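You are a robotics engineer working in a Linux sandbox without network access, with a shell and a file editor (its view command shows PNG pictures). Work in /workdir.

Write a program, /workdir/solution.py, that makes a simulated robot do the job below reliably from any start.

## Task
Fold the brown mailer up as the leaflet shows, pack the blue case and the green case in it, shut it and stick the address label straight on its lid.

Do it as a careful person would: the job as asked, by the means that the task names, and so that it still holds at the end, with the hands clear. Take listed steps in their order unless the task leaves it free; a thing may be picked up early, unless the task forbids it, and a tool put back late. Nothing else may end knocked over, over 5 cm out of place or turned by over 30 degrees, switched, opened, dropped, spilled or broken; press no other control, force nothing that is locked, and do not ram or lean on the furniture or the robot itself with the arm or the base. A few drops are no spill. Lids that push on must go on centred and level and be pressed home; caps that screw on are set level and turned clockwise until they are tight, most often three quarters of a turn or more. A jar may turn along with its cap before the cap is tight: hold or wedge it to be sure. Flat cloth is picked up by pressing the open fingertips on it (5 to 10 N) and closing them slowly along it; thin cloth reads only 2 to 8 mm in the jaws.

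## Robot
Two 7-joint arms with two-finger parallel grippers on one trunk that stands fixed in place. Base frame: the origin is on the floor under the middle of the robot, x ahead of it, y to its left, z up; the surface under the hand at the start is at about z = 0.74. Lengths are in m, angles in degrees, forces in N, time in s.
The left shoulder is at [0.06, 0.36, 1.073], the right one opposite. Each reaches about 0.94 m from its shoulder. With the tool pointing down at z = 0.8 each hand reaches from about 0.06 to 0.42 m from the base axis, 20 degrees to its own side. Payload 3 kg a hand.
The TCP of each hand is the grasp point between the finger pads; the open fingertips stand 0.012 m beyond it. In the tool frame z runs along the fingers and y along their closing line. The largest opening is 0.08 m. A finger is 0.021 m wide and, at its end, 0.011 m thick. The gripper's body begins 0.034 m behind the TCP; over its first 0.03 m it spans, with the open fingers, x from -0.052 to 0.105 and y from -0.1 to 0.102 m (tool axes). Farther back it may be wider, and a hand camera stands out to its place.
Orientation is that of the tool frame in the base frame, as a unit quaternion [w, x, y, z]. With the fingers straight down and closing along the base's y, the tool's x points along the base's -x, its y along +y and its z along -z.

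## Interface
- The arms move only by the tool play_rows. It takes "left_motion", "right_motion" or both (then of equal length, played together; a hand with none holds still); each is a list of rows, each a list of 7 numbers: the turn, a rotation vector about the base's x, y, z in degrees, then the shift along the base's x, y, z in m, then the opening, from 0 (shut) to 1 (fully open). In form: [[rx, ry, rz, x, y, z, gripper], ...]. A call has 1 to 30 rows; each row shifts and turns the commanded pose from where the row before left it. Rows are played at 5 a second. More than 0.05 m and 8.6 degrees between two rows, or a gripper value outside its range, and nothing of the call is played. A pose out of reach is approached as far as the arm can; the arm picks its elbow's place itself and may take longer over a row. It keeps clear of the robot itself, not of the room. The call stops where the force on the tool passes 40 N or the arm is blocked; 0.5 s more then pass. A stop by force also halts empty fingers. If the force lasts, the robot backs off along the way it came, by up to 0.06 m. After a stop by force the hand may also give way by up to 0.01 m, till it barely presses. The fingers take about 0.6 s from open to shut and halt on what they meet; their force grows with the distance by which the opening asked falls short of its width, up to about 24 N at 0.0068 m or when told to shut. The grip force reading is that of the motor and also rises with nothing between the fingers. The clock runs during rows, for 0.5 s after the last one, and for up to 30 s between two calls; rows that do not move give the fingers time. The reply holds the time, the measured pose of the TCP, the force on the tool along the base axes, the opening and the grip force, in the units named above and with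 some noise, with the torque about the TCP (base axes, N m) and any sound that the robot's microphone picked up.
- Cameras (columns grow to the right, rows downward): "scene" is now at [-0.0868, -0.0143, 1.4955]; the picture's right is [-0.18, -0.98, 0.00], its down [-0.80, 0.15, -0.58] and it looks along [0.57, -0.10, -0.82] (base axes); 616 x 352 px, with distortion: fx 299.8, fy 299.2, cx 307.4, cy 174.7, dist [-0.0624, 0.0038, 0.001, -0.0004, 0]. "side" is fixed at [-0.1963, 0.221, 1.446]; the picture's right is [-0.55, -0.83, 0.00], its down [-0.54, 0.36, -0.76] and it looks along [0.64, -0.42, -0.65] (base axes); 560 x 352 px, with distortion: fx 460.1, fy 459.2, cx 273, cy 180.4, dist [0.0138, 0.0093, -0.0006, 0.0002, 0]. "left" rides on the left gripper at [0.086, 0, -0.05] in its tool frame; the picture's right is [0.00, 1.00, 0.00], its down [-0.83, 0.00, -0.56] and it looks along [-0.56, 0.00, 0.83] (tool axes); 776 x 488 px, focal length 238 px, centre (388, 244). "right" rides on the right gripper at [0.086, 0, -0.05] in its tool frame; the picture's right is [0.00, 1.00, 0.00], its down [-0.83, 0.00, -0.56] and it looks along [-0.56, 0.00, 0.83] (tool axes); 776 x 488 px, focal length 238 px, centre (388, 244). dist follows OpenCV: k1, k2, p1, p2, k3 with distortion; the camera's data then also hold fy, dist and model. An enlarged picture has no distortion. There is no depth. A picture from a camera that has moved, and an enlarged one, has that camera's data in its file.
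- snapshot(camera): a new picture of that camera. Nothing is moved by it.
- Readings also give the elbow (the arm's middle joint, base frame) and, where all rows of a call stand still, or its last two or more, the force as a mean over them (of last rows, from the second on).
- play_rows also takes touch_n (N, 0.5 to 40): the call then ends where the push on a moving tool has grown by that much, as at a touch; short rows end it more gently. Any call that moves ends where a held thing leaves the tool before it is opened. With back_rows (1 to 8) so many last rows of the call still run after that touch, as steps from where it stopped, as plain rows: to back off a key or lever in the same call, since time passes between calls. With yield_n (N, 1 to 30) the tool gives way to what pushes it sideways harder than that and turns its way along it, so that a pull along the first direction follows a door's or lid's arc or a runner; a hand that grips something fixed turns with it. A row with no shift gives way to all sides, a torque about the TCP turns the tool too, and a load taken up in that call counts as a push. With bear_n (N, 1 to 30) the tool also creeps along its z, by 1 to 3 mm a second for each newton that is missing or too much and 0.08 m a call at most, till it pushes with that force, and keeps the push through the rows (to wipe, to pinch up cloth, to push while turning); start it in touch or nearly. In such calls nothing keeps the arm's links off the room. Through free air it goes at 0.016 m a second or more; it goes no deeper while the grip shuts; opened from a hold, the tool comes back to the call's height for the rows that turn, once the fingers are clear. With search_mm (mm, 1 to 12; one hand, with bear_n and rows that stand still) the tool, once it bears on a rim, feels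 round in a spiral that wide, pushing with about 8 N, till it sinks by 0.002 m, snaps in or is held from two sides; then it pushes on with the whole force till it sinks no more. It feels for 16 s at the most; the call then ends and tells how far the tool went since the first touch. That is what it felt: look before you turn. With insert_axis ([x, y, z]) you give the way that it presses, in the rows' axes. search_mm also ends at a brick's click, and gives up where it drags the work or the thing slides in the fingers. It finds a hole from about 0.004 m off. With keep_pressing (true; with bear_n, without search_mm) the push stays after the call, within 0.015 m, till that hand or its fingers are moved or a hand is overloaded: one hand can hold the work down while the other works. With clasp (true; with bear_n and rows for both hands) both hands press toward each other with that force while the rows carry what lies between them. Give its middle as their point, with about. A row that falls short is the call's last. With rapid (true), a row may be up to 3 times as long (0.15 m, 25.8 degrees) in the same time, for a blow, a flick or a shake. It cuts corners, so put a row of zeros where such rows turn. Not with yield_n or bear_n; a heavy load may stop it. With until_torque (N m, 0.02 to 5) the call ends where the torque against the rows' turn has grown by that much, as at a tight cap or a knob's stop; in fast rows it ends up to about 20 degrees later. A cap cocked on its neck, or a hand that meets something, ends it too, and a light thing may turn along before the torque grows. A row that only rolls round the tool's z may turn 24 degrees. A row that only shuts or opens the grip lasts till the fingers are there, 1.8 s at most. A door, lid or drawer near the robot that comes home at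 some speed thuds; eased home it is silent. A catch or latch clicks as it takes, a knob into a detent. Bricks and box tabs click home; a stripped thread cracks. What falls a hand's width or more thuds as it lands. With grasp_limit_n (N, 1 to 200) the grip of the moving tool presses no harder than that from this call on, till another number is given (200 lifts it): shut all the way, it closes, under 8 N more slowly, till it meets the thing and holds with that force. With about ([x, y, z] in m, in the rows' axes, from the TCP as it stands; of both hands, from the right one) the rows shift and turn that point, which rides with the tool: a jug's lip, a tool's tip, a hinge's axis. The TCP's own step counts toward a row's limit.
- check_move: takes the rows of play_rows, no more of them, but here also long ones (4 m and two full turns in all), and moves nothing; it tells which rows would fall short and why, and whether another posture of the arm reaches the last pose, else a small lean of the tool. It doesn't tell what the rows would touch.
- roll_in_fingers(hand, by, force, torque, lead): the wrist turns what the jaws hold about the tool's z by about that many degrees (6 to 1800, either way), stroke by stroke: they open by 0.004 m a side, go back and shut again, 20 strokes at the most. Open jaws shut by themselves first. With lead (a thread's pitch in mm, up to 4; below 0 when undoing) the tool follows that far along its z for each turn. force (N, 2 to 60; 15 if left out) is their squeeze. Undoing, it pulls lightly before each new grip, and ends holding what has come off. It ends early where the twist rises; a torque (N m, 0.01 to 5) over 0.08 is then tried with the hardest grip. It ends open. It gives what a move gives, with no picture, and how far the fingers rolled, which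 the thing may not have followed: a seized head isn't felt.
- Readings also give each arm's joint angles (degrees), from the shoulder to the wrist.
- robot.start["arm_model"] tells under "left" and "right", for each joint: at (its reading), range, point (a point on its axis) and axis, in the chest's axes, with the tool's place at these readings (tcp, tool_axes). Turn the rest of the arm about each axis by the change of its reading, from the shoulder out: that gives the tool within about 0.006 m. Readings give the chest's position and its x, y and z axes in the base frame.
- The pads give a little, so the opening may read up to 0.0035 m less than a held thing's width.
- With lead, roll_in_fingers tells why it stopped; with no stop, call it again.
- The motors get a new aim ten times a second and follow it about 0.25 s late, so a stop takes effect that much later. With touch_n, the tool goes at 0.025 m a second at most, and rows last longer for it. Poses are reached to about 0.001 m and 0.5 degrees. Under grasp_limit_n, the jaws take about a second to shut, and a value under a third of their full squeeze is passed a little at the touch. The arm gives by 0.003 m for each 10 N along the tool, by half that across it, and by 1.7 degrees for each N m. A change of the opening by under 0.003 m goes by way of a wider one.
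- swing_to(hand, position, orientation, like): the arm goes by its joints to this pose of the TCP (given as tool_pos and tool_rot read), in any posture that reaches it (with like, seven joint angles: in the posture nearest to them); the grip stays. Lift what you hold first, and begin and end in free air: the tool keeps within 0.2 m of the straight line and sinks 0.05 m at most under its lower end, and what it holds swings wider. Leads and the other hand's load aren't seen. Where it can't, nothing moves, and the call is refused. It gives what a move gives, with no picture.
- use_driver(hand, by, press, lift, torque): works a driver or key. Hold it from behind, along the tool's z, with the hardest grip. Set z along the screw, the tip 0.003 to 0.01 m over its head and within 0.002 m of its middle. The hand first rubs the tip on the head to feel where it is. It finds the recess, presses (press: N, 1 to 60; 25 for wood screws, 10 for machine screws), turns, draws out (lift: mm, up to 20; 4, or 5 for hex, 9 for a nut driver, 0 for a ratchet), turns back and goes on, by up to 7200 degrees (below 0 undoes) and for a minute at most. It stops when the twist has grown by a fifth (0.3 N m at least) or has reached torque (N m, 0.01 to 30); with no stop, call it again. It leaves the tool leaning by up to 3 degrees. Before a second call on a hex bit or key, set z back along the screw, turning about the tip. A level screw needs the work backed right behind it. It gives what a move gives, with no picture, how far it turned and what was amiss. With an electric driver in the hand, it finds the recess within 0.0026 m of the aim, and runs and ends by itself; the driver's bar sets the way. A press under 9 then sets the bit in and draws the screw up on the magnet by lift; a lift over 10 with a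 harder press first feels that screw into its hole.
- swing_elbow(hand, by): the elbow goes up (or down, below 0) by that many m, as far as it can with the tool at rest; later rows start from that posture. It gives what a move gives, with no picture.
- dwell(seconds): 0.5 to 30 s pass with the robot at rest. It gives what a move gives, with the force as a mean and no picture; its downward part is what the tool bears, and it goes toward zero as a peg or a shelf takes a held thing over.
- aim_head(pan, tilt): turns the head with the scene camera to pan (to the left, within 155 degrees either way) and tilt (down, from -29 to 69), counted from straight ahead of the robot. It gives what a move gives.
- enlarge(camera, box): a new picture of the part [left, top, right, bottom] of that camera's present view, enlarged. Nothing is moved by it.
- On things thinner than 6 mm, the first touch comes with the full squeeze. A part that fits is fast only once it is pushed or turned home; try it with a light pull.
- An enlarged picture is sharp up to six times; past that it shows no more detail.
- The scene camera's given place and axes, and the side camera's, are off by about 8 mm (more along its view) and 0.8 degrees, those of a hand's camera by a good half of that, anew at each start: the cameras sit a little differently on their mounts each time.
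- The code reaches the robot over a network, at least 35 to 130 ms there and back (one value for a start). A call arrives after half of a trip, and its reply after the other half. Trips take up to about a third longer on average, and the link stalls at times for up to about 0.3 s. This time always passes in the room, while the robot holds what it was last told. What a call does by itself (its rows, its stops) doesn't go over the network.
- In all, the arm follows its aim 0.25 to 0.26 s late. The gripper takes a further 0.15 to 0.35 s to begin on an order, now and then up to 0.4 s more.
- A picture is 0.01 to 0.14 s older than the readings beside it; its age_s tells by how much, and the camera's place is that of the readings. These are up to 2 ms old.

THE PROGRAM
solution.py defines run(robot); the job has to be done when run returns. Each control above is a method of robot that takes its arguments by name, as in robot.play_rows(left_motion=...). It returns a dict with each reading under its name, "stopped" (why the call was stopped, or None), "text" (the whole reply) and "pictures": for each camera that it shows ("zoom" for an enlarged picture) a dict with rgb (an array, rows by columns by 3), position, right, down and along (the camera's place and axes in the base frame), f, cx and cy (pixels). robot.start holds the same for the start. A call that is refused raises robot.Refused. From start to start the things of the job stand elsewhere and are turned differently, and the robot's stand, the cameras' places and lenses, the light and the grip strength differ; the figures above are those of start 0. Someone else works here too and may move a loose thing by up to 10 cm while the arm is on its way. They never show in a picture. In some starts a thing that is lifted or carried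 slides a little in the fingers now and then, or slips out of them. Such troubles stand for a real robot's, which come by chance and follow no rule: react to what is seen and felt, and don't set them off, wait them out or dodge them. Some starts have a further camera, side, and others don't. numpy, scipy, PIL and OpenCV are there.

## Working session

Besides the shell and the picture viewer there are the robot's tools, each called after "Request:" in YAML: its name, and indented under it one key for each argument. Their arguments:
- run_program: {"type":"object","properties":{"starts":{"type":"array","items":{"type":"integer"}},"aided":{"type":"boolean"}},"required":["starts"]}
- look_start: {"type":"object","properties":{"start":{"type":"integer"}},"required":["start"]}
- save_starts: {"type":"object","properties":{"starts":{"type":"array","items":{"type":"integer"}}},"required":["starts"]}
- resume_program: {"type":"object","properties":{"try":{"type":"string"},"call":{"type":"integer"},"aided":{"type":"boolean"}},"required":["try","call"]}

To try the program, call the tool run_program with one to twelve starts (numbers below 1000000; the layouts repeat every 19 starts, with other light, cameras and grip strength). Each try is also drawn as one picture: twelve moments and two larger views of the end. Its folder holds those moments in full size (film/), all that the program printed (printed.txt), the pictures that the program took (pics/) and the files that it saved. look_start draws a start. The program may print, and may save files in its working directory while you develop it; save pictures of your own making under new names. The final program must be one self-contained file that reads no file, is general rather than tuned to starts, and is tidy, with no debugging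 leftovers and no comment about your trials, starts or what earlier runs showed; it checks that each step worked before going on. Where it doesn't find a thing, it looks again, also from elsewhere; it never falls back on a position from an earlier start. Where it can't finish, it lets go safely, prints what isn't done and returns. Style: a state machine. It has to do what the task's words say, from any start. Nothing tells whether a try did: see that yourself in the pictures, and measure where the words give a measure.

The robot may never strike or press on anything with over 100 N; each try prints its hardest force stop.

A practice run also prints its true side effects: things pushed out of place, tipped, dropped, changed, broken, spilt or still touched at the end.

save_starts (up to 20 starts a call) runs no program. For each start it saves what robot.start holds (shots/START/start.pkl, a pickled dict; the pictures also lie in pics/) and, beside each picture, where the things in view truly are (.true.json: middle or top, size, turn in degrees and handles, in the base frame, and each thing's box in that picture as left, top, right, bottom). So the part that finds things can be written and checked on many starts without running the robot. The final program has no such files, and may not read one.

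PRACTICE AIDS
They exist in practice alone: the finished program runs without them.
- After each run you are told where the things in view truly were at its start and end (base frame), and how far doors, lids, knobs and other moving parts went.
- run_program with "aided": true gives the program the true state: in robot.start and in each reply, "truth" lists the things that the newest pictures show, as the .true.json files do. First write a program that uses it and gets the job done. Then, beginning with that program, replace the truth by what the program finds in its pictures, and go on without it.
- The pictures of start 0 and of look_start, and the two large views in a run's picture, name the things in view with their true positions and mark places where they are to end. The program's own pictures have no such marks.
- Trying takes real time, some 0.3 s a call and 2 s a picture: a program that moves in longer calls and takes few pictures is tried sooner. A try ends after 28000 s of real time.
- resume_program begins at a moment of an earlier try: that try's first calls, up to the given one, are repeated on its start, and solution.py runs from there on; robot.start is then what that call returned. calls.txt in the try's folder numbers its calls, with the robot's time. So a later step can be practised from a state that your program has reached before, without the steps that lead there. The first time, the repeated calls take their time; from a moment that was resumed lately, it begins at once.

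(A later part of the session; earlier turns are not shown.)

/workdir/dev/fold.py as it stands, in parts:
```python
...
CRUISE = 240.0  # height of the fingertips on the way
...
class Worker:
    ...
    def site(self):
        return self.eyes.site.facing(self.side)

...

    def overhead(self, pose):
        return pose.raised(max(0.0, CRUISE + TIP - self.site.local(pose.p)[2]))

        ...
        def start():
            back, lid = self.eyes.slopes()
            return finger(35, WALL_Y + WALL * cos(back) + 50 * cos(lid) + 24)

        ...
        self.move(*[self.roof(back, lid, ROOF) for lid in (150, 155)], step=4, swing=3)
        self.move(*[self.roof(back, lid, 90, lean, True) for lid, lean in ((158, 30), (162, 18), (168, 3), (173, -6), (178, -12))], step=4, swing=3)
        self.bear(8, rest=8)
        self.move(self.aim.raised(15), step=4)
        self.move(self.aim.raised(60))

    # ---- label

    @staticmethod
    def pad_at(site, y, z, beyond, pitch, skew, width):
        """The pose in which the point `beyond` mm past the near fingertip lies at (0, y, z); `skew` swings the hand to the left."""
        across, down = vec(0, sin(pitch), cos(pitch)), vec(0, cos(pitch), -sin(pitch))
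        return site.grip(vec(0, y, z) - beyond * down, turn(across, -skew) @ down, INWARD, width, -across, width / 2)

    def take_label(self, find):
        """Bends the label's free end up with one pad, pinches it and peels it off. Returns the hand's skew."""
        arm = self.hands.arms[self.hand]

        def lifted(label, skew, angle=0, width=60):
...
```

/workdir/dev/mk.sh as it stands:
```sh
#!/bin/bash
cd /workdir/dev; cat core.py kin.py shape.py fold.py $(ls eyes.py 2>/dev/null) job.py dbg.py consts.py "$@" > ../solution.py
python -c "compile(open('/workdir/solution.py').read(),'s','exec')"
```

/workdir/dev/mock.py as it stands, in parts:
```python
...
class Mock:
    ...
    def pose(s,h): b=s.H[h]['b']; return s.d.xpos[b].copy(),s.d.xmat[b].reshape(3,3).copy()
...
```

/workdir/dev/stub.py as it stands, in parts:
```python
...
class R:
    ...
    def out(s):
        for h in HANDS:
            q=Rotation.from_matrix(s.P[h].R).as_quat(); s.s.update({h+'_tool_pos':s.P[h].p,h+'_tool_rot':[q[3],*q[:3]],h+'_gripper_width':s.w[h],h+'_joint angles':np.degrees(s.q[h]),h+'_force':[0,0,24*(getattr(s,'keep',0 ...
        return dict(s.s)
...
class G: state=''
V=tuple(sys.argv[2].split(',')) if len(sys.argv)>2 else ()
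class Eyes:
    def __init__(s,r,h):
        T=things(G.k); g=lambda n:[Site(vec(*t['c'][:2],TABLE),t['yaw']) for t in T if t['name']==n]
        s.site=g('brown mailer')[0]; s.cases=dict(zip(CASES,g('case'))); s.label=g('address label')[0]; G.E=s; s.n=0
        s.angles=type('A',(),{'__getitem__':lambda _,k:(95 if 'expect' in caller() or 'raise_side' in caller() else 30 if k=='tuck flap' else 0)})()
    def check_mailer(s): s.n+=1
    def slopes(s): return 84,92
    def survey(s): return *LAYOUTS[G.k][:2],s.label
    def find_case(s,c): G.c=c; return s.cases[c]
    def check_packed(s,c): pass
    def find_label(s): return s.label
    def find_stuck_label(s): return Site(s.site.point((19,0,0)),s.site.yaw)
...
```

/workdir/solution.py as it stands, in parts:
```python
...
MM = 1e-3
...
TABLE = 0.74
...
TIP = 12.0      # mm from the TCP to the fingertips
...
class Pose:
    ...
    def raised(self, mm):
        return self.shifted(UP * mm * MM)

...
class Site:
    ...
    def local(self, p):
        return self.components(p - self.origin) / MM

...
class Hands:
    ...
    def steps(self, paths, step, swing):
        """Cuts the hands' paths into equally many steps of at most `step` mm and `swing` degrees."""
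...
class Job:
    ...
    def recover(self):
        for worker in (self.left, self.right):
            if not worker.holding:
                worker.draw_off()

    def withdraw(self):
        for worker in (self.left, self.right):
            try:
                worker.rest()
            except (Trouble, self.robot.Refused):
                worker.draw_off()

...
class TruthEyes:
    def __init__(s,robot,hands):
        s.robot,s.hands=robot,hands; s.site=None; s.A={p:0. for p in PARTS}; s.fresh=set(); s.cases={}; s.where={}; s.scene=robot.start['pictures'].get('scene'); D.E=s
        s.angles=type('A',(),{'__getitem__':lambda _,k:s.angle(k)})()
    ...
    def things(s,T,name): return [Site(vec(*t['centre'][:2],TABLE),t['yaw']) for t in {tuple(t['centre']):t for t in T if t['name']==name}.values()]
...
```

Request:
run_program:
  starts: [8,0,16,6]
  aided: true

```text
start 8: the program crashed; ended at 0 s after 0 calls; force stops 0; side effects: none; picture: runs/058_start8/film.png
truly, at the start (base frame, m): brown mailer middle [0.528, -0.121, 0.741], turned -104.0 degrees; case middle [0.734, 0.2, 0.748], turned 80.0 degrees; brown mailer inside top [0.532, -0.122, 0.743], turned -104.0 degrees; case middle [0.669, 0.064, 0.748], turned -111.0 degrees; address label middle [0.65, -0.473, 0.815], turned -63.0 degrees; brown mailer left inner wall middle [0.571, 0.051, 0.741], turned to -0.0 degrees (shut 90.0, open 0.0); guide pin middle [0.54, 0.315, 0.792], turned -90.0 degrees; brown mailer left wall top middle [0.563, 0.02, 0.741], turned to -0.0 degrees (shut 90.0, open 0.0); small black plate middle [0.655, 0.325, 0.76], turned -90.0 degrees; guide pin middle [0.49, 0.315, 0.792], turned -90.0 degrees; brown mailer left outer wall middle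 [0.555, -0.011, 0.741], turned to -0.0 degrees (shut 90.0, open 0.0); brown mailer left back ear middle [0.623, -0.042, 0.741], turned to 0.0 degrees (shut 90.0, open 0.0); pin block middle [0.515, 0.315, 0.752], turned -90.0 degrees; brown mailer right inner wall middle [0.486, -0.292, 0.741], turned to -0.0 degrees (shut 90.0, open 0.0); brown mailer right wall top middle [0.494, -0.261, 0.741], turned to -0.0 degrees (shut 90.0, open 0.0); brown mailer right back ear middle [0.575, -0.235, 0.741], turned to 0.0 degrees (shut 90.0, open 0.0)
truly, at the end (base frame, m): brown mailer middle [0.528, -0.121, 0.741], turned -104.0 degrees; case middle [0.734, 0.2, 0.748], turned 80.0 degrees; brown mailer inside top [0.532, -0.122, 0.743], turned -104.0 degrees; case middle [0.669, 0.064, 0.748], turned -111.0 degrees; address label middle [0.65, -0.473, 0.815], turned -63.0 degrees; brown mailer left inner wall middle [0.571, 0.051, 0.741], turned to -0.0 degrees (shut 90.0, open 0.0); guide pin middle [0.54, 0.315, 0.792], turned -90.0 degrees; brown mailer left wall top middle [0.563, 0.02, 0.741], turned to -0.0 degrees (shut 90.0, open 0.0); small black plate middle [0.655, 0.325, 0.76], turned -90.0 degrees; guide pin middle [0.49, 0.315, 0.792], turned -90.0 degrees; brown mailer left outer wall middle [0.555, -0.011, 0.741], turned to -0.0 degrees (shut 90.0, open 0.0); brown mailer left back ear middle [0.623, -0.042, 0.741], turned to 0.0 degrees (shut 90.0, open 0.0); pin block middle [0.515, 0.315, 0.752], turned -90.0 degrees; brown mailer right inner wall middle [0.486, -0.292, 0.741], turned to -0.0 degrees (shut 90.0, open 0.0); brown mailer right wall top middle [0.494, -0.261, 0.741], turned to -0.0 degrees (shut 90.0, open 0.0); brown mailer right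 back ear middle [0.575, -0.235, 0.741], turned to 0.0 degrees (shut 90.0, open 0.0)
truly, parts that move: brown mailer left inner wall turns from 90 (shut) to 0 (open) degrees: -0 at the start, -0 to -0 on the way, -0 at the end; brown mailer left wall top turns from 90 (shut) to 0 (open) degrees: -0 at the start, -0 to -0 on the way, -0 at the end; brown mailer left outer wall turns from 90 (shut) to 0 (open) degrees: -0 at the start, -0 to -0 on the way, -0 at the end; brown mailer left back ear turns from 90 (shut) to 0 (open) degrees: 0 at the start, 0 to 0 on the way, 0 at the end; brown mailer right inner wall turns from 90 (shut) to 0 (open) degrees: -0 at the start, -0 to -0 on the way, -0 at the end; brown mailer right wall top turns from 90 (shut) to 0 (open) degrees: -0 at the start, -0 to -0 on the way, -0 at the end; brown mailer right back ear turns from 90 (shut) to 0 (open) degrees: 0 at the start, 0 to 0 on the way, 0 at the end
SURVEY t0 #0  
Traceback (most recent call last):
  File "solution.py", line 1268, in run
    tweak(job); job.run()
                ~~~~~~~^^
  File "solution.py", line 971, in run
    state = self.steps[state]() or order[order.index(state) + 1]
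            ~~~~~~~~~~~~~~~~~^^
  File "solution.py", line 1260, in g
    try: return f()
                ~^^
  File "solution.py", line 1007, in survey
    self.left.rest()
    ~~~~~~~~~~~~~~^^
  File "solution.py", line 467, in rest
    self.fly_over(pose)
    ~~~~~~~~~~~~~^^^^^^
  File "solution.py", line 448, in fly_over
    self.rise(pose.width)
    ~~~~~~~~~^^^^^^^^^^^^
  File "solution.py", line 443, in rise
    top = self.overhead(self.aim)
  File "solution.py", line 440, in overhead
    return pose.raised(max(0.0, CRUISE + TIP - self.site.local(pose.p)[2]))
                                               ^^^^^^^^^
  File "solution.py", line 417, in site
    return self.eyes.site.facing(self.side)
           ^^^^^^^^^^^^^^^^^^^^^
AttributeError: 'NoneType' object has no attribute 'facing'

start 0: the program crashed; ended at 0 s after 0 calls; force stops 0; side effects: none; picture: runs/058_start0/film.png
truly, at the start (base frame, m): brown mailer middle [0.468, -0.281, 0.742], turned 6.0 degrees; case middle [0.357, 0.013, 0.748], turned -111.0 degrees; brown mailer inside top [0.467, -0.277, 0.743], turned 6.0 degrees; case middle [0.529, 0.172, 0.748], turned -144.0 degrees; address label middle [0.456, -0.49, 0.815], turned -77.0 degrees; label feeder middle [0.505, -0.479, 0.777], turned -77.0 degrees; brown mailer left front ear middle [0.377, -0.365, 0.742], turned to -0.0 degrees (shut 90.0, open 0.0); brown mailer front wall middle [0.476, -0.355, 0.742], turned to -0.0 degrees (shut 90.0, open 0.0); brown mailer tuck flap middle [0.443, -0.066, 0.742], turned to 0.0 degrees (shut 90.0, open 0.0); brown mailer left outer wall middle [0.356, -0.294, 0.742], turned to -0.0 degrees (shut 90.0, open 0.0); brown mailer lid middle [0.451, -0.135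, 0.742], turned to -0.0 degrees (shut 90.0, open 0.0); brown mailer right lid wing middle [0.543, -0.125, 0.742], turned to -0.0 degrees (shut 90.0, open 0.0); brown mailer left wall top middle [0.324, -0.297, 0.742], turned to -0.0 degrees (shut 90.0, open 0.0); brown mailer left inner wall middle [0.292, -0.301, 0.742], turned to -0.0 degrees (shut 90.0, open 0.0); brown mailer right front ear middle [0.575, -0.342, 0.742], turned to -0.0 degrees (shut 90.0, open 0.0); brown mailer left back ear middle [0.361, -0.22, 0.742], turned to 0.0 degrees (shut 90.0, open 0.0)
truly, at the end (base frame, m): brown mailer middle [0.468, -0.281, 0.742], turned 6.0 degrees; case middle [0.357, 0.013, 0.748], turned -111.0 degrees; brown mailer inside top [0.467, -0.277, 0.743], turned 6.0 degrees; case middle [0.529, 0.172, 0.748], turned -144.0 degrees; address label middle [0.456, -0.49, 0.815], turned -77.0 degrees; label feeder middle [0.505, -0.479, 0.777], turned -77.0 degrees; brown mailer left front ear middle [0.377, -0.365, 0.742], turned to -0.0 degrees (shut 90.0, open 0.0); brown mailer front wall middle [0.476, -0.355, 0.742], turned to -0.0 degrees (shut 90.0, open 0.0); brown mailer tuck flap middle [0.443, -0.066, 0.742], turned to 0.0 degrees (shut 90.0, open 0.0); brown mailer left outer wall middle [0.356, -0.294, 0.742], turned to -0.0 degrees (shut 90.0, open 0.0); brown mailer lid middle [0.451, -0.135, 0.742], turned to -0.0 degrees (shut 90.0, open 0.0); brown mailer right lid wing middle [0.543, -0.125, 0.742], turned to -0.0 degrees (shut 90.0, open 0.0); brown mailer left wall top middle [0.324, -0.297, 0.742], turned to -0.0 degrees (shut 90.0, open 0.0); brown mailer left inner wall middle [0.292, -0.301, 0.742], turned to -0.0 degrees (shut 90.0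, open 0.0); brown mailer right front ear middle [0.575, -0.342, 0.742], turned to -0.0 degrees (shut 90.0, open 0.0); brown mailer left back ear middle [0.361, -0.22, 0.742], turned to 0.0 degrees (shut 90.0, open 0.0)
truly, parts that move: brown mailer left front ear turns from 90 (shut) to 0 (open) degrees: -0 at the start, -0 to -0 on the way, -0 at the end; brown mailer front wall turns from 90 (shut) to 0 (open) degrees: -0 at the start, -0 to -0 on the way, -0 at the end; brown mailer tuck flap turns from 90 (shut) to 0 (open) degrees: 0 at the start, 0 to 0 on the way, 0 at the end; brown mailer left outer wall turns from 90 (shut) to 0 (open) degrees: -0 at the start, -0 to -0 on the way, -0 at the end; brown mailer lid turns from 90 (shut) to 0 (open) degrees: -0 at the start, -0 to -0 on the way, -0 at the end; brown mailer right lid wing turns from 90 (shut) to 0 (open) degrees: -0 at the start, -0 to -0 on the way, -0 at the end; brown mailer left wall top turns from 90 (shut) to 0 (open) degrees: -0 at the start, -0 to -0 on the way, -0 at the end; brown mailer left inner wall turns from 90 (shut) to 0 (open) degrees: -0 at the start, -0 to -0 on the way, -0 at the end
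SURVEY t0 #0  
Traceback (most recent call last):
  File "solution.py", line 1268, in run
    tweak(job); job.run()
                ~~~~~~~^^
  File "solution.py", line 971, in run
    state = self.steps[state]() or order[order.index(state) + 1]
            ~~~~~~~~~~~~~~~~~^^
  File "solution.py", line 1260, in g
    try: return f()
                ~^^
  File "solution.py", line 1007, in survey
    self.left.rest()
    ~~~~~~~~~~~~~~^^
  File "solution.py", line 467, in rest
    self.fly_over(pose)
    ~~~~~~~~~~~~~^^^^^^
  File "solution.py", line 448, in fly_over
    self.rise(pose.width)
    ~~~~~~~~~^^^^^^^^^^^^
  File "solution.py", line 443, in rise
    top = self.overhead(self.aim)
  File "solution.py", line 440, in overhead
    return pose.raised(max(0.0, CRUISE + TIP - self.site.local(pose.p)[2]))
                                               ^^^^^^^^^
  File "solution.py", line 417, in site
    return self.eyes.site.facing(self.side)
           ^^^^^^^^^^^^^^^^^^^^^
AttributeError: 'NoneType' object has no attribute 'facing'

start 16: the program crashed; ended at 0 s after 0 calls; force stops 0; side effects: none; picture: runs/058_start16/film.png
truly, at the start (base frame, m): brown mailer middle [0.612, -0.153, 0.742], turned -59.0 degrees; case middle [0.623, 0.162, 0.748], turned -140.0 degrees; brown mailer inside top [0.615, -0.151, 0.743], turned -59.0 degrees; case middle [0.512, 0.279, 0.748], turned 19.0 degrees; address label middle [0.496, -0.402, 0.815], turned -59.0 degrees; label feeder middle [0.539, -0.377, 0.777], turned -59.0 degrees; brown mailer right front ear middle [0.601, -0.276, 0.742], turned to -0.0 degrees (shut 90.0, open 0.0); brown mailer front wall middle [0.548, -0.191, 0.742], turned to -0.0 degrees (shut 90.0, open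 0.0); brown mailer right outer wall middle [0.67, -0.249, 0.742], turned to -0.0 degrees (shut 90.0, open 0.0); brown mailer right wall top middle [0.687, -0.277, 0.742], turned to -0.0 degrees (shut 90.0, open 0.0); brown mailer left lid wing middle [0.689, 0.003, 0.742], turned to -0.0 degrees (shut 90.0, open 0.0); brown mailer right inner wall middle [0.703, -0.303, 0.742], turned to -0.0 degrees (shut 90.0, open 0.0); guide pin middle [0.54, 0.365, 0.792], turned -90.0 degrees; brown mailer left back ear middle [0.622, -0.03, 0.742], turned to 0.0 degrees (shut 90.0, open 0.0); brown mailer left inner wall middle [0.52, -0.002, 0.742], turned to -0.0 degrees (shut 90.0, open 0.0); small black plate middle [0.655, 0.375, 0.76], turned -90.0 degrees
truly, at the end (base frame, m): brown mailer middle [0.612, -0.153, 0.742], turned -59.0 degrees; case middle [0.623, 0.162, 0.748], turned -140.0 degrees; brown mailer inside top [0.615, -0.151, 0.743], turned -59.0 degrees; case middle [0.512, 0.279, 0.748], turned 19.0 degrees; address label middle [0.496, -0.402, 0.815], turned -59.0 degrees; label feeder middle [0.539, -0.377, 0.777], turned -59.0 degrees; brown mailer right front ear middle [0.601, -0.276, 0.742], turned to -0.0 degrees (shut 90.0, open 0.0); brown mailer front wall middle [0.548, -0.191, 0.742], turned to -0.0 degrees (shut 90.0, open 0.0); brown mailer right outer wall middle [0.67, -0.249, 0.742], turned to -0.0 degrees (shut 90.0, open 0.0); brown mailer right wall top middle [0.687, -0.277, 0.742], turned to -0.0 degrees (shut 90.0, open 0.0); brown mailer left lid wing middle [0.689, 0.003, 0.742], turned to -0.0 degrees (shut 90.0, open 0.0); brown mailer right inner wall middle [0.703, -0.303, 0.742], turned to -0.0 degrees (shut 90.0, open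 0.0); guide pin middle [0.54, 0.365, 0.792], turned -90.0 degrees; brown mailer left back ear middle [0.622, -0.03, 0.742], turned to 0.0 degrees (shut 90.0, open 0.0); brown mailer left inner wall middle [0.52, -0.002, 0.742], turned to -0.0 degrees (shut 90.0, open 0.0); small black plate middle [0.655, 0.375, 0.76], turned -90.0 degrees
truly, parts that move: brown mailer right front ear turns from 90 (shut) to 0 (open) degrees: -0 at the start, -0 to -0 on the way, -0 at the end; brown mailer front wall turns from 90 (shut) to 0 (open) degrees: -0 at the start, -0 to -0 on the way, -0 at the end; brown mailer right outer wall turns from 90 (shut) to 0 (open) degrees: -0 at the start, -0 to -0 on the way, -0 at the end; brown mailer right wall top turns from 90 (shut) to 0 (open) degrees: -0 at the start, -0 to -0 on the way, -0 at the end; brown mailer left lid wing turns from 90 (shut) to 0 (open) degrees: -0 at the start, -0 to -0 on the way, -0 at the end; brown mailer right inner wall turns from 90 (shut) to 0 (open) degrees: -0 at the start, -0 to -0 on the way, -0 at the end; brown mailer left back ear turns from 90 (shut) to 0 (open) degrees: 0 at the start, 0 to 0 on the way, 0 at the end; brown mailer left inner wall turns from 90 (shut) to 0 (open) degrees: -0 at the start, -0 to -0 on the way, -0 at the end
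SURVEY t0 #0  
Traceback (most recent call last):
  File "solution.py", line 1268, in run
    tweak(job); job.run()
                ~~~~~~~^^
  File "solution.py", line 971, in run
    state = self.steps[state]() or order[order.index(state) + 1]
            ~~~~~~~~~~~~~~~~~^^
  File "solution.py", line 1260, in g
    try: return f()
                ~^^
  File "solution.py", line 1007, in survey
    self.left.rest()
    ~~~~~~~~~~~~~~^^
  File "solution.py", line 467, in rest
    self.fly_over(pose)
    ~~~~~~~~~~~~~^^^^^^
  File "solution.py", line 448, in fly_over
    self.rise(pose.width)
    ~~~~~~~~~^^^^^^^^^^^^
  File "solution.py", line 443, in rise
    top = self.overhead(self.aim)
  File "solution.py", line 440, in overhead
    return pose.raised(max(0.0, CRUISE + TIP - self.site.local(pose.p)[2]))
                                               ^^^^^^^^^
  File "solution.py", line 417, in site
    return self.eyes.site.facing(self.side)
           ^^^^^^^^^^^^^^^^^^^^^
AttributeError: 'NoneType' object has no attribute 'facing'

start 6: the program crashed; ended at 0 s after 0 calls; force stops 0; side effects: none; picture: runs/058_start6/film.png
truly, at the start (base frame, m): brown mailer middle [0.631, -0.062, 0.742], turned -117.0 degrees; case middle [0.731, 0.275, 0.748], turned 156.0 degrees; brown mailer inside top [0.635, -0.064, 0.743], turned -117.0 degrees; case middle [0.781, 0.133, 0.748], turned -16.0 degrees; address label middle [0.797, -0.39, 0.815], turned -119.0 degrees; guide pin middle [0.59, 0.365, 0.792], turned -90.0 degrees; guide pin middle [0.64, 0.365, 0.792], turned -90.0 degrees; pin block middle [0.615, 0.365, 0.752], turned -90.0 degrees; brown mailer left front ear middle [0.612, 0.059, 0.742], turned to -0.0 degrees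 (shut 90.0, open 0.0); brown mailer right inner wall middle [0.551, -0.22, 0.742], turned to -0.0 degrees (shut 90.0, open 0.0); brown mailer right wall top middle [0.566, -0.192, 0.742], turned to -0.0 degrees (shut 90.0, open 0.0); brown mailer right back ear middle [0.651, -0.184, 0.742], turned to -0.0 degrees (shut 90.0, open 0.0); brown mailer right lid wing middle [0.72, -0.212, 0.742], turned to -0.0 degrees (shut 90.0, open 0.0); brown mailer right outer wall middle [0.58, -0.163, 0.742], turned to -0.0 degrees (shut 90.0, open 0.0); brown mailer left inner wall middle [0.711, 0.095, 0.742], turned to -0.0 degrees (shut 90.0, open 0.0); brown mailer left wall top middle [0.697, 0.067, 0.742], turned to -0.0 degrees (shut 90.0, open 0.0)
truly, at the end (base frame, m): brown mailer middle [0.631, -0.062, 0.742], turned -117.0 degrees; case middle [0.731, 0.275, 0.748], turned 156.0 degrees; brown mailer inside top [0.635, -0.064, 0.743], turned -117.0 degrees; case middle [0.781, 0.133, 0.748], turned -16.0 degrees; address label middle [0.797, -0.39, 0.815], turned -119.0 degrees; guide pin middle [0.59, 0.365, 0.792], turned -90.0 degrees; guide pin middle [0.64, 0.365, 0.792], turned -90.0 degrees; pin block middle [0.615, 0.365, 0.752], turned -90.0 degrees; brown mailer left front ear middle [0.612, 0.059, 0.742], turned to -0.0 degrees (shut 90.0, open 0.0); brown mailer right inner wall middle [0.551, -0.22, 0.742], turned to -0.0 degrees (shut 90.0, open 0.0); brown mailer right wall top middle [0.566, -0.192, 0.742], turned to -0.0 degrees (shut 90.0, open 0.0); brown mailer right back ear middle [0.651, -0.184, 0.742], turned to -0.0 degrees (shut 90.0, open 0.0); brown mailer right lid wing middle [0.72, -0.212, 0.742], turned to -0.0 degrees (shut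 90.0, open 0.0); brown mailer right outer wall middle [0.58, -0.163, 0.742], turned to -0.0 degrees (shut 90.0, open 0.0); brown mailer left inner wall middle [0.711, 0.095, 0.742], turned to -0.0 degrees (shut 90.0, open 0.0); brown mailer left wall top middle [0.697, 0.067, 0.742], turned to -0.0 degrees (shut 90.0, open 0.0)
truly, parts that move: brown mailer left front ear turns from 90 (shut) to 0 (open) degrees: -0 at the start, -0 to -0 on the way, -0 at the end; brown mailer right inner wall turns from 90 (shut) to 0 (open) degrees: -0 at the start, -0 to -0 on the way, -0 at the end; brown mailer right wall top turns from 90 (shut) to 0 (open) degrees: -0 at the start, -0 to -0 on the way, -0 at the end; brown mailer right back ear turns from 90 (shut) to 0 (open) degrees: -0 at the start, -0 to -0 on the way, -0 at the end; brown mailer right lid wing turns from 90 (shut) to 0 (open) degrees: -0 at the start, -0 to -0 on the way, -0 at the end; brown mailer right outer wall turns from 90 (shut) to 0 (open) degrees: -0 at the start, -0 to -0 on the way, -0 at the end; brown mailer left inner wall turns from 90 (shut) to 0 (open) degrees: -0 at the start, -0 to -0 on the way, -0 at the end; brown mailer left wall top turns from 90 (shut) to 0 (open) degrees: -0 at the start, -0 to -0 on the way, -0 at the end
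SURVEY t0 #0  
Traceback (most recent call last):
  File "solution.py", line 1268, in run
    tweak(job); job.run()
                ~~~~~~~^^
  File "solution.py", line 971, in run
    state = self.steps[state]() or order[order.index(state) + 1]
            ~~~~~~~~~~~~~~~~~^^
  File "solution.py", line 1260, in g
    try: return f()
                ~^^
  File "solution.py", line 1007, in survey
    self.left.rest()
    ~~~~~~~~~~~~~~^^
  File "solution.py", line 467, in rest
    self.fly_over(pose)
    ~~~~~~~~~~~~~^^^^^^
  File "solution.py", line 448, in fly_over
    self.rise(pose.width)
    ~~~~~~~~~^^^^^^^^^^^^
  File "solution.py", line 443, in rise
    top = self.overhead(self.aim)
  File "solution.py", line 440, in overhead
    return pose.raised(max(0.0, CRUISE + TIP - self.site.local(pose.p)[2]))
                                               ^^^^^^^^^
  File "solution.py", line 417, in site
    return self.eyes.site.facing(self.side)
           ^^^^^^^^^^^^^^^^^^^^^
AttributeError: 'NoneType' object has no attribute 'facing'
```

```bash
cd /workdir/dev; python - <<'EOF'
s=open('fold.py').read()
s=s.replace('''    def overhead(self, pose):
        return pose.raised(max(0.0, CRUISE + TIP - self.site.local(pose.p)[2]))''','''    @staticmethod
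    def overhead(pose):
        return pose.raised(max(0.0, CRUISE + TIP - (pose.p[2] - TABLE) / MM))''')
open('fold.py','w').write(s)
EOF
cat > smoke.py <<'EOF'
"""runs the built solution.py against a kinematic fake whose truth never changes; then calls every step once"""
import sys,os,json,runpy
src=open('/workdir/dev/stub.py').read(); exec(src[:src.index('class Eyes:')].replace('sys.argv','[]'))
k=8; G.v=[]; r=R(k); T=things(k); r.start['truth']=T
import cv2
def pic(c): return dict(truth=T,pictures={c:r.start['pictures'].get(c,r.start['pictures']['scene'])},text='',stopped=None)
r.snapshot=lambda camera:pic(camera); r.enlarge=lambda camera,box:pic('zoom'); r.dwell=lambda seconds:r.out(); r.aim_head=lambda **k:r.out()
os.makedirs('/tmp/smoke',exist_ok=True); os.chdir('/tmp/smoke')
g={}; exec(compile(open('/workdir/solution.py').read(),'solution.py','exec'),g)
def run(job):
    for st,f in job.steps.items():
        try: f()
        except g['Trouble'] as e: print('  trouble',e)
    job.recover(); job.withdraw()
g['Job'].run=run; g['run'](r)
EOF
./mk.sh; time python smoke.py 2>&1 | cut -c1-150 | tail -50; cat /tmp/stub.txt | cut -c1-300; tail -5 /tmp/smoke/log.txt
```

```text
SURVEY t0 #7 @528 -121 -104 
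CLEAR t0 #55 @528 -121 -104 
  trouble a case is not where it was put
ARRANGE t0 #204 @528 -121 -104 
  trouble the blank does not come to its place
FRONT_FLAP t0 #240 @528 -121 -104 
  trouble the front wall stands at only 0 degrees
TUCK_FLAP t0 #275 @528 -121 -104 
  trouble the tuck flap stands at only 0 degrees
BACK_WALL t0 #275 @528 -121 -104 
FRONT_WALL t0 #348 @528 -121 -104 
  trouble the front wall stands at only 0 degrees
RIGHT_EARS t0 #422 @528 -121 -104 
  trouble the right front ear stands at only 0 degrees
RIGHT_FLAP t0 #441 @528 -121 -104 
  trouble the side flap did not stay up
RIGHT_WALL t0 #461 @528 -121 -104 
LEFT_EARS t0 #535 @528 -121 -104 
  trouble the left front ear stands at only 0 degrees
LEFT_FLAP t0 #554 @528 -121 -104 
  trouble the side flap did not stay up
LEFT_WALL t0 #574 @528 -121 -104 
  cases {(-361.0, 123.0, 8.0, 4, 0), (-213.0, 92.0, 8.0, -7, 0)}
  cases {(-361.0, 123.0, 8.0, 4, 0), (-213.0, 92.0, 8.0, -7, 0)}
PACK t0 #634 @528 -121 -104 
LEFT_WING t0 #649 @528 -121 -104 
  trouble the left lid wing stands at only 0 degrees
RIGHT_WING t0 #680 @528 -121 -104 
  trouble the right lid wing stands at only 0 degrees
TUCK t0 #711 @528 -121 -104 
  trouble the tuck flap stands at only 0 degrees
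SHUT t0 #732 @528 -121 -104 
  trouble the lid stands at only 0 degrees
LABEL t0 #767 @528 -121 -104 
  label [312.3 203.1  75. ] 40.91572562177981 0
PRESS t0 #803 @528 -121 -104 
15 t801 looks 63 ok  FRONT_FL r raise_flap q4 171; TUCK_FLA r rise q4 168; BACK_WAL r draw_back_wall q4 168; FRONT_WA r crease_wall q4 169; RIGHT_EA r rise q4 169; LABEL r lay_label bigswing 146
3 t789 looks 63 ok  LABEL r take_label wall 1
9 t785 looks 61 ok  ARRANGE r drag q4 168; FRONT_FL r raise_flap q4 171; TUCK_FLA r rise q4 169; BACK_WAL r draw_back_wall q4 169; LABEL r lay_label bigswing 280
12 t749 looks 59 ok  LABEL r lay_label bigswing 203
809 t0 draw_off:476<recover:983 R p[307 228 238] F[0 0 0] w10.0
810 t0 rise:445<fly_over:449 L p[-424 -206  362] F[0 0 0] w80.0
811 t0 swing:226<fly_over:450 L p[-424 -206  282] F[0 0 0] w80.0 q[ -7 -28  10 154   6  54 -47]
812 t0 rise:445<fly_over:449 R p[307 228 252] F[0 0 0] w80.0
813 t0 swing:226<fly_over:450 R p[236 -42 282] F[0 0 0] w80.0 q[ -7 -28  10 154   6  54 -46]
real	1m33.461s
user	1m2.425s
sys	0m0.152s
```

Request:
run_program:
  starts: [8,0,16,6]
  aided: true

```text
start 8: the program ran to its end; ended at 305 s after 232 calls; force stops 0; side effects: none; picture: runs/059_start8/film.png
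truly, at the start (base frame, m): brown mailer middle [0.528, -0.121, 0.741], turned -104.0 degrees; case middle [0.734, 0.2, 0.748], turned 80.0 degrees; brown mailer inside top [0.532, -0.122, 0.743], turned -104.0 degrees; case middle [0.669, 0.064, 0.748], turned -111.0 degrees; address label middle [0.65, -0.473, 0.815], turned -63.0 degrees; brown mailer left inner wall middle [0.571, 0.051, 0.741], turned to -0.0 degrees (shut 90.0, open 0.0); guide pin middle [0.54, 0.315, 0.792], turned -90.0 degrees; brown mailer left wall top middle [0.563, 0.02, 0.741], turned to -0.0 degrees (shut 90.0, open 0.0); small black plate middle [0.655, 0.325, 0.76], turned -90.0 degrees; guide pin middle [0.49, 0.315, 0.792], turned -90.0 degrees; brown mailer left outer wall middle [0.555, -0.011, 0.741], turned to -0.0 degrees (shut 90.0, open 0.0); brown mailer left back ear middle [0.623, -0.042, 0.741], turned to 0.0 degrees (shut 90.0, open 0.0); pin block middle [0.515, 0.315, 0.752], turned -90.0 degrees; brown mailer right inner wall middle [0.486, -0.292, 0.741], turned to -0.0 degrees (shut 90.0, open 0.0); brown mailer right wall top middle [0.494, -0.261, 0.741], turned to -0.0 degrees (shut 90.0, open 0.0); brown mailer right back ear middle [0.575, -0.235, 0.741], turned to 0.0 degrees (shut 90.0, open 0.0)
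truly, at the end (base frame, m): brown mailer middle [0.457, -0.098, 0.742], turned -92.0 degrees; case middle [0.692, 0.168, 0.748], turned 90.0 degrees; brown mailer inside top [0.461, -0.098, 0.743], turned -92.0 degrees; case middle [0.602, 0.17, 0.748], turned -90.0 degrees; address label middle [0.65, -0.473, 0.815], turned -63.0 degrees; guide pin middle [0.49, 0.315, 0.792], turned -90.0 degrees; guide pin middle [0.54, 0.315, 0.792], turned -90.0 degrees; pin block middle [0.515, 0.315, 0.752], turned -90.0 degrees; brown mailer right inner wall middle [0.451, -0.275, 0.742], turned to -0.0 degrees (shut 90.0, open 0.0); brown mailer right wall top middle [0.452, -0.243, 0.742], turned to 0.2 degrees (shut 90.0, open 0.0); brown mailer right front ear middle [0.386, -0.195, 0.757], turned to 0.0 degrees (shut 90.0, open 0.0); brown mailer right outer wall middle [0.453, -0.211, 0.742], turned to 0.1 degrees (shut 90.0, open 0.0); nest tray middle [0.515, 0.49, 0.757], turned -90.0 degrees; brown mailer right back ear middle [0.527, -0.2, 0.742], turned to 0.1 degrees (shut 90.0, open 0.0); small black plate middle [0.655, 0.325, 0.76], turned -90.0 degrees; small black plate middle [0.655, 0.405, 0.76], turned -90.0 degrees
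truly, parts that move: brown mailer left inner wall turns from 90 (shut) to 0 (open) degrees: -0 at the start, -0 to -0 on the way, -0 at the end; brown mailer left wall top turns from 90 (shut) to 0 (open) degrees: -0 at the start, -0 to 0.1 on the way, 0.1 at the end; brown mailer left outer wall turns from 90 (shut) to 0 (open) degrees: -0 at the start, -0 to -0 on the way, -0 at the end; brown mailer left back ear turns from 90 (shut) to 0 (open) degrees: 0 at the start, 0 to 0 on the way, 0 at the end; brown mailer right inner wall turns from 90 (shut) to 0 (open) degrees: -0 at the start, -0 to -0 on the way, -0 at the end; brown mailer right wall top turns from 90 (shut) to 0 (open) degrees: -0 at the start, -0 to 0.1 on the way, 0.1 at the end; brown mailer right back ear turns from 90 (shut) to 0 (open) degrees: 0 at the start, 0 to 0 on the way, 0 at the end; brown mailer right outer wall turns from 90 (shut) to 0 (open) degrees: -0 at the start, -0 to -0 on the way, -0 at the end
SURVEY t8 #7 @528 -121 -104 
CLEAR t54 #55 @528 -121 -104 
ARRANGE t89 #78 @464 -100 -89 
FRONT_FLAP t139 #116 @472 -100 -87 fw=36
TUCK_FLAP t184 #152 @466 -99 -89 
Trouble raising the tuck flap: the tuck flap stands at only -0 degrees
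TUCK_FLAP t220 #176 @463 -99 -90 
Trouble raising the tuck flap: the tuck flap stands at only 0 degrees
TUCK_FLAP t255 #200 @460 -99 -91 
Trouble raising the tuck flap: the tuck flap stands at only -1 degrees
TUCK_FLAP t290 #224 @457 -99 -92 
Trouble raising the tuck flap: the tuck flap stands at only -0 degrees
Not done: raising the tuck flap; standing the back wall up; standing the front wall up; folding the right ears in; raising the right side; rolling the right side in; folding the left ears in; raising the left side; rolling the left side in; packing the cases; folding the lid's left wing; folding the lid's right wing; creasing the tuck; shutting the lid; sticking the label on; pressing the label down

start 0: the program ran to its end; ended at 842 s after 638 calls; force stops 2, the hardest at 40 N; side effects: none; picture: runs/059_start0/film.png
truly, at the start (base frame, m): brown mailer middle [0.468, -0.281, 0.742], turned 6.0 degrees; case middle [0.357, 0.013, 0.748], turned -111.0 degrees; brown mailer inside top [0.467, -0.277, 0.743], turned 6.0 degrees; case middle [0.529, 0.172, 0.748], turned -144.0 degrees; address label middle [0.456, -0.49, 0.815], turned -77.0 degrees; label feeder middle [0.505, -0.479, 0.777], turned -77.0 degrees; brown mailer left front ear middle [0.377, -0.365, 0.742], turned to -0.0 degrees (shut 90.0, open 0.0); brown mailer front wall middle [0.476, -0.355, 0.742], turned to -0.0 degrees (shut 90.0, open 0.0); brown mailer tuck flap middle [0.443, -0.066, 0.742], turned to 0.0 degrees (shut 90.0, open 0.0); brown mailer left outer wall middle [0.356, -0.294, 0.742], turned to -0.0 degrees (shut 90.0, open 0.0); brown mailer lid middle [0.451, -0.135, 0.742], turned to -0.0 degrees (shut 90.0, open 0.0); brown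 mailer right lid wing middle [0.543, -0.125, 0.742], turned to -0.0 degrees (shut 90.0, open 0.0); brown mailer left wall top middle [0.324, -0.297, 0.742], turned to -0.0 degrees (shut 90.0, open 0.0); brown mailer left inner wall middle [0.292, -0.301, 0.742], turned to -0.0 degrees (shut 90.0, open 0.0); brown mailer right front ear middle [0.575, -0.342, 0.742], turned to -0.0 degrees (shut 90.0, open 0.0); brown mailer left back ear middle [0.361, -0.22, 0.742], turned to 0.0 degrees (shut 90.0, open 0.0)
truly, at the end (base frame, m): brown mailer middle [0.444, -0.086, 0.741], turned -93.0 degrees; case middle [0.561, 0.201, 0.748], turned -90.0 degrees; brown mailer inside top [0.448, -0.086, 0.743], turned -93.0 degrees; case middle [0.65, 0.201, 0.748], turned -90.0 degrees; address label middle [0.456, -0.49, 0.815], turned -77.0 degrees; guide pin middle [0.39, 0.315, 0.792], turned -90.0 degrees; guide pin middle [0.34, 0.315, 0.792], turned -90.0 degrees; brown mailer right lid wing middle [0.514, -0.183, 0.839], turned to 1.3 degrees (shut 90.0, open 0.0); small black plate middle [0.505, 0.325, 0.76], turned -90.0 degrees; pin block middle [0.365, 0.315, 0.752], turned -90.0 degrees; small black plate middle [0.505, 0.405, 0.76], turned -90.0 degrees; brown mailer right wall top middle [0.44, -0.166, 0.799], turned to 94.3 degrees (shut 90.0, open 0.0); ribbed rest middle [0.505, 0.365, 0.748], turned -90.0 degrees; label feeder middle [0.505, -0.479, 0.777], turned -77.0 degrees; brown mailer tuck flap middle [0.538, -0.091, 0.906], turned to -0.6 degrees (shut 90.0, open 0.0); brown mailer right outer wall middle [0.44, -0.169, 0.771], turned to 89.5 degrees (shut 90.0, open 0.0)
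truly, parts that move: brown mailer left front ear turns from 90 (shut) to 0 (open) degrees: -0 at the start, -0 to -0 on the way, 0 at the end; brown mailer front wall turns from 90 (shut) to 0 (open) degrees: -0 at the start, -0 to -0 on the way, -0 at the end; brown mailer tuck flap turns from 90 (shut) to 0 (open) degrees: 0 at the start, 0 to 0 on the way, 0 at the end; brown mailer left outer wall turns from 90 (shut) to 0 (open) degrees: -0 at the start, -0 to -0 on the way, -0 at the end; brown mailer lid turns from 90 (shut) to 0 (open) degrees: -0 at the start, -0 to -0 on the way, 0 at the end; brown mailer right lid wing turns from 90 (shut) to 0 (open) degrees: -0 at the start, -0 to -0 on the way, -0 at the end; brown mailer left wall top turns from 90 (shut) to 0 (open) degrees: -0 at the start, -0 to -0 on the way, -0 at the end; brown mailer left inner wall turns from 90 (shut) to 0 (open) degrees: -0 at the start, -0 to -0 on the way, -0 at the end
SURVEY t8 #7 @468 -281 6 
CLEAR t55 #55 @468 -281 6 
ARRANGE t176 #133 @358 2 -90 
FRONT_FLAP t226 #172 @364 0 -87 fw=36
TUCK_FLAP t274 #210 @358 2 -89 tuck=38
BACK_WALL t321 #243 @360 1 -89 bw=123 lid=5 lbe=-7 llw=5 rbe=-7
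FRONT_WALL t399 #302 @452 -72 -91 fw=82 bw=74 lfe=-7 rfe=-7
RIGHT_EARS t420 #317 @476 -64 -83 rfe=15
Trouble folding the right ears in: the right front ear stands at only 15 degrees
RIGHT_EARS t496 #381 @430 -78 -92 rfe=90 rbe=13
Trouble folding the right ears in: the right back ear stands at only 13 degrees
RIGHT_EARS t558 #433 @439 -75 -99 bw=80 rbe=94 rlw=4
RIGHT_FLAP t588 #454 @440 -75 -98 rwt=10 riw=22
RIGHT_WALL t633 #480 @440 -75 -98 
LEFT_EARS t703 #540 @444 -84 -93 bw=68 lfe=88 lbe=94 rbe=90 row=90 rwt=94 riw=85
LEFT_FLAP t734 #561 @445 -85 -93 bw=71
Trouble raising the left side: the side flap did not stay up
LEFT_FLAP t765 #584 @445 -85 -93 
Trouble raising the left side: the side flap did not stay up
LEFT_FLAP t796 #607 @444 -86 -93 
Trouble raising the left side: the side flap did not stay up
LEFT_FLAP t826 #630 @444 -86 -93 
Trouble raising the left side: the side flap did not stay up
Not done: raising the left side; rolling the left side in; packing the cases; folding the lid's left wing; folding the lid's right wing; creasing the tuck; shutting the lid; sticking the label on; pressing the label down

start 16: the program ran to its end; ended at 971 s after 710 calls; force stops 0; side effects: none; picture: runs/059_start16/film.png
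truly, at the start (base frame, m): brown mailer middle [0.612, -0.153, 0.742], turned -59.0 degrees; case middle [0.623, 0.162, 0.748], turned -140.0 degrees; brown mailer inside top [0.615, -0.151, 0.743], turned -59.0 degrees; case middle [0.512, 0.279, 0.748], turned 19.0 degrees; address label middle [0.496, -0.402, 0.815], turned -59.0 degrees; label feeder middle [0.539, -0.377, 0.777], turned -59.0 degrees; brown mailer right front ear middle [0.601, -0.276, 0.742], turned to -0.0 degrees (shut 90.0, open 0.0); brown mailer front wall middle [0.548, -0.191, 0.742], turned to -0.0 degrees (shut 90.0, open 0.0); brown mailer right outer wall middle [0.67, -0.249, 0.742], turned to -0.0 degrees (shut 90.0, open 0.0); brown mailer right wall top middle [0.687, -0.277, 0.742], turned to -0.0 degrees (shut 90.0, open 0.0); brown mailer left lid wing middle [0.689, 0.003, 0.742], turned to -0.0 degrees (shut 90.0, open 0.0); brown mailer right inner wall middle [0.703, -0.303, 0.742], turned to -0.0 degrees (shut 90.0, open 0.0); guide pin middle [0.54, 0.365, 0.792], turned -90.0 degrees; brown mailer left back ear middle [0.622, -0.03, 0.742], turned to 0.0 degrees (shut 90.0, open 0.0); brown mailer left inner wall middle [0.52, -0.002, 0.742], turned to -0.0 degrees (shut 90.0, open 0.0); small black plate middle [0.655, 0.375, 0.76], turned -90.0 degrees
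truly, at the end (base frame, m): brown mailer middle [0.487, -0.046, 0.741], turned -90.0 degrees; case middle [0.708, 0.232, 0.748], turned -90.0 degrees; brown mailer inside top [0.491, -0.046, 0.743], turned -90.0 degrees; case middle [0.62, 0.234, 0.748], turned 90.0 degrees; address label middle [0.496, -0.403, 0.815], turned -59.0 degrees; guide pin middle [0.49, 0.365, 0.792], turned -89.0 degrees; guide pin middle [0.54, 0.365, 0.792], turned -90.0 degrees; label feeder middle [0.539, -0.377, 0.777], turned -59.0 degrees; pin block middle [0.515, 0.365, 0.752], turned -90.0 degrees; brown mailer right lid wing middle [0.562, -0.138, 0.838], turned to 2.3 degrees (shut 90.0, open 0.0); brown mailer right wall top middle [0.487, -0.126, 0.799], turned to 93.8 degrees (shut 90.0, open 0.0); brown mailer right front ear middle [0.451, -0.126, 0.774], turned to 89.1 degrees (shut 90.0, open 0.0); brown mailer right outer wall middle [0.487, -0.129, 0.771], turned to 89.2 degrees (shut 90.0, open 0.0); brown mailer right inner wall middle [0.487, -0.122, 0.771], turned to 85.5 degrees (shut 90.0, open 0.0); brown mailer right back ear middle [0.523, -0.126, 0.774], turned to 89.1 degrees (shut 90.0, open 0.0); nest tray middle [0.515, 0.54, 0.757], turned -90.0 degrees
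truly, parts that move: brown mailer right front ear turns from 90 (shut) to 0 (open) degrees: -0 at the start, -0 to -0 on the way, 0 at the end; brown mailer front wall turns from 90 (shut) to 0 (open) degrees: -0 at the start, -0 to -0 on the way, -0 at the end; brown mailer right outer wall turns from 90 (shut) to 0 (open) degrees: -0 at the start, -0 to -0 on the way, -0 at the end; brown mailer right wall top turns from 90 (shut) to 0 (open) degrees: -0 at the start, -0 to -0 on the way, -0 at the end; brown mailer left lid wing turns from 90 (shut) to 0 (open) degrees: -0 at the start, -0 to -0 on the way, -0 at the end; brown mailer right inner wall turns from 90 (shut) to 0 (open) degrees: -0 at the start, -0 to -0 on the way, -0 at the end; brown mailer left back ear turns from 90 (shut) to 0 (open) degrees: 0 at the start, 0 to 0 on the way, 0 at the end; brown mailer left inner wall turns from 90 (shut) to 0 (open) degrees: -0 at the start, -0 to -0 on the way, -0 at the end
SURVEY t8 #7 @612 -153 -59 
CLEAR t53 #55 @612 -153 -59 
ARRANGE t111 #92 @487 -42 -90 
FRONT_FLAP t157 #130 @499 -44 -86 fw=33
TUCK_FLAP t203 #168 @494 -43 -87 tuck=37
BACK_WALL t249 #201 @496 -43 -87 bw=82 lid=6 lbe=-6 rbe=-6
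FRONT_WALL t313 #248 @486 28 -89 fw=82 bw=70 lfe=-8 rfe=-8
RIGHT_EARS t333 #263 @509 37 -81 rfe=13
Trouble folding the right ears in: the right front ear stands at only 13 degrees
RIGHT_EARS t409 #327 @468 34 -92 rfe=91 rbe=14
Trouble folding the right ears in: the right back ear stands at only 14 degrees
RIGHT_EARS t433 #346 @458 34 -96 bw=82 rbe=94 rlw=4
RIGHT_FLAP t462 #366 @459 34 -95 rwt=22 riw=11
RIGHT_WALL t529 #407 @460 34 -95 bw=69 low=6 rfe=86 rbe=90 row=68 rwt=44 riw=64
Trouble rolling the right side in: the tab did not click home
RIGHT_WALL t598 #452 @462 35 -94 rwt=34 riw=79
Trouble rolling the right side in: the tab did not click home
RIGHT_WALL t669 #496 @463 35 -94 
Trouble rolling the right side in: the tab did not click home
RIGHT_WALL t739 #537 @463 34 -94 row=52
LEFT_EARS t830 #610 @487 -44 -90 fw=72 lfe=94 lbe=94 rfe=91 row=91 rwt=94 riw=86
LEFT_FLAP t858 #630 @487 -45 -90 llw=7
Trouble raising the left side: the side flap did not stay up
LEFT_FLAP t889 #653 @487 -45 -90 
Trouble raising the left side: the side flap did not stay up
LEFT_FLAP t921 #677 @487 -45 -90 
Trouble raising the left side: the side flap did not stay up
LEFT_FLAP t955 #702 @487 -46 -90 
Trouble raising the left side: the side flap did not stay up
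Not done: raising the left side; rolling the left side in; packing the cases; folding the lid's left wing; folding the lid's right wing; creasing the tuck; shutting the lid; sticking the label on; pressing the label down

start 6: the program ran to its end; ended at 818 s after 590 calls; force stops 0; side effects: none; picture: runs/059_start6/film.png
truly, at the start (base frame, m): brown mailer middle [0.631, -0.062, 0.742], turned -117.0 degrees; case middle [0.731, 0.275, 0.748], turned 156.0 degrees; brown mailer inside top [0.635, -0.064, 0.743], turned -117.0 degrees; case middle [0.781, 0.133, 0.748], turned -16.0 degrees; address label middle [0.797, -0.39, 0.815], turned -119.0 degrees; guide pin middle [0.59, 0.365, 0.792], turned -90.0 degrees; guide pin middle [0.64, 0.365, 0.792], turned -90.0 degrees; pin block middle [0.615, 0.365, 0.752], turned -90.0 degrees; brown mailer left front ear middle [0.612, 0.059, 0.742], turned to -0.0 degrees (shut 90.0, open 0.0); brown mailer right inner wall middle [0.551, -0.22, 0.742], turned to -0.0 degrees (shut 90.0, open 0.0); brown mailer right wall top middle [0.566, -0.192, 0.742], turned to -0.0 degrees (shut 90.0, open 0.0); brown mailer right back ear middle [0.651, -0.184, 0.742], turned to -0.0 degrees (shut 90.0, open 0.0); brown mailer right lid wing middle [0.72, -0.212, 0.742], turned to -0.0 degrees (shut 90.0, open 0.0); brown mailer right outer wall middle [0.58, -0.163, 0.742], turned to -0.0 degrees (shut 90.0, open 0.0); brown mailer left inner wall middle [0.711, 0.095, 0.742], turned to -0.0 degrees (shut 90.0, open 0.0); brown mailer left wall top middle [0.697, 0.067, 0.742], turned to -0.0 degrees (shut 90.0, open 0.0)
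truly, at the end (base frame, m): brown mailer middle [0.55, 0.005, 0.742], turned -104.0 degrees; case middle [0.705, 0.238, 0.748], turned -90.0 degrees; brown mailer inside top [0.554, 0.004, 0.743], turned -104.0 degrees; case middle [0.796, 0.242, 0.748], turned -91.0 degrees; address label middle [0.797, -0.39, 0.815], turned -119.0 degrees; guide pin middle [0.59, 0.365, 0.792], turned -90.0 degrees; guide pin middle [0.64, 0.365, 0.792], turned -90.0 degrees; pin block middle [0.615, 0.365, 0.752], turned -90.0 degrees; brown mailer right wall top middle [0.521, -0.111, 0.791], turned to 35.4 degrees (shut 90.0, open 0.0); brown mailer right lid wing middle [0.605, -0.104, 0.837], turned to 5.1 degrees (shut 90.0, open 0.0); brown mailer left front ear middle [0.522, 0.114, 0.768], turned to -6.5 degrees (shut 90.0, open 0.0); brown mailer right inner wall middle [0.528, -0.084, 0.799], turned to 81.4 degrees (shut 90.0, open 0.0); brown mailer left inner wall middle [0.592, 0.176, 0.742], turned to 0.6 degrees (shut 90.0, open 0.0); brown mailer right outer wall middle [0.525, -0.093, 0.764], turned to 51.7 degrees (shut 90.0, open 0.0); brown mailer left wall top middle [0.585, 0.146, 0.742], turned to -0.4 degrees (shut 90.0, open 0.0); brown mailer right front ear middle [0.5, -0.067, 0.772], turned to 84.9 degrees (shut 90.0, open 0.0)
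truly, parts that move: brown mailer left front ear turns from 90 (shut) to 0 (open) degrees: -0 at the start, -0 to -0 on the way, -0 at the end; brown mailer right inner wall turns from 90 (shut) to 0 (open) degrees: -0 at the start, -0 to -0 on the way, -0 at the end; brown mailer right wall top turns from 90 (shut) to 0 (open) degrees: -0 at the start, -0 to -0 on the way, -0 at the end; brown mailer right back ear turns from 90 (shut) to 0 (open) degrees: -0 at the start, -0 to -0 on the way, -0 at the end; brown mailer right lid wing turns from 90 (shut) to 0 (open) degrees: -0 at the start, -0 to -0 on the way, 0 at the end; brown mailer right outer wall turns from 90 (shut) to 0 (open) degrees: -0 at the start, -0 to -0 on the way, 0 at the end; brown mailer left inner wall turns from 90 (shut) to 0 (open) degrees: -0 at the start, -0 to -0 on the way, -0 at the end; brown mailer left wall top turns from 90 (shut) to 0 (open) degrees: -0 at the start, -0 to -0 on the way, -0 at the end
SURVEY t8 #7 @631 -62 -117 
CLEAR t58 #55 @631 -62 -117 
ARRANGE t105 #90 @558 -84 -97 
FRONT_FLAP t154 #128 @565 -85 -96 fw=38
TUCK_FLAP t202 #165 @558 -83 -98 tuck=38
BACK_WALL t253 #198 @558 -84 -98 bw=82 lid=5 tuck=2 lbe=-7 rbe=-7
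FRONT_WALL t321 #245 @562 13 -98 fw=81 bw=75 lfe=-7 rfe=-7
RIGHT_EARS t342 #260 @589 18 -89 rfe=18
Trouble folding the right ears in: the right front ear stands at only 18 degrees
RIGHT_EARS t432 #336 @534 5 -99 rfe=89 rbe=14
Trouble folding the right ears in: the right back ear stands at only 14 degrees
RIGHT_EARS t495 #388 @543 5 -106 bw=80 rbe=94 rlw=6
RIGHT_FLAP t526 #409 @544 5 -105 rwt=7 riw=27
RIGHT_WALL t594 #450 @546 5 -105 low=5 lwt=3 rbe=89 row=68 rwt=39 riw=70
Trouble rolling the right side in: the tab did not click home
RIGHT_WALL t661 #494 @549 10 -105 rfe=85 row=71 rwt=36 riw=82
Trouble rolling the right side in: the tab did not click home
RIGHT_WALL t729 #538 @550 7 -104 row=67
Trouble rolling the right side in: the tab did not click home
RIGHT_WALL t802 #582 @551 6 -104 
Trouble rolling the right side in: the tab did not click home
Not done: rolling the right side in; folding the left ears in; raising the left side; rolling the left side in; packing the cases; folding the lid's left wing; folding the lid's right wing; creasing the tuck; shutting the lid; sticking the label on; pressing the label down
```

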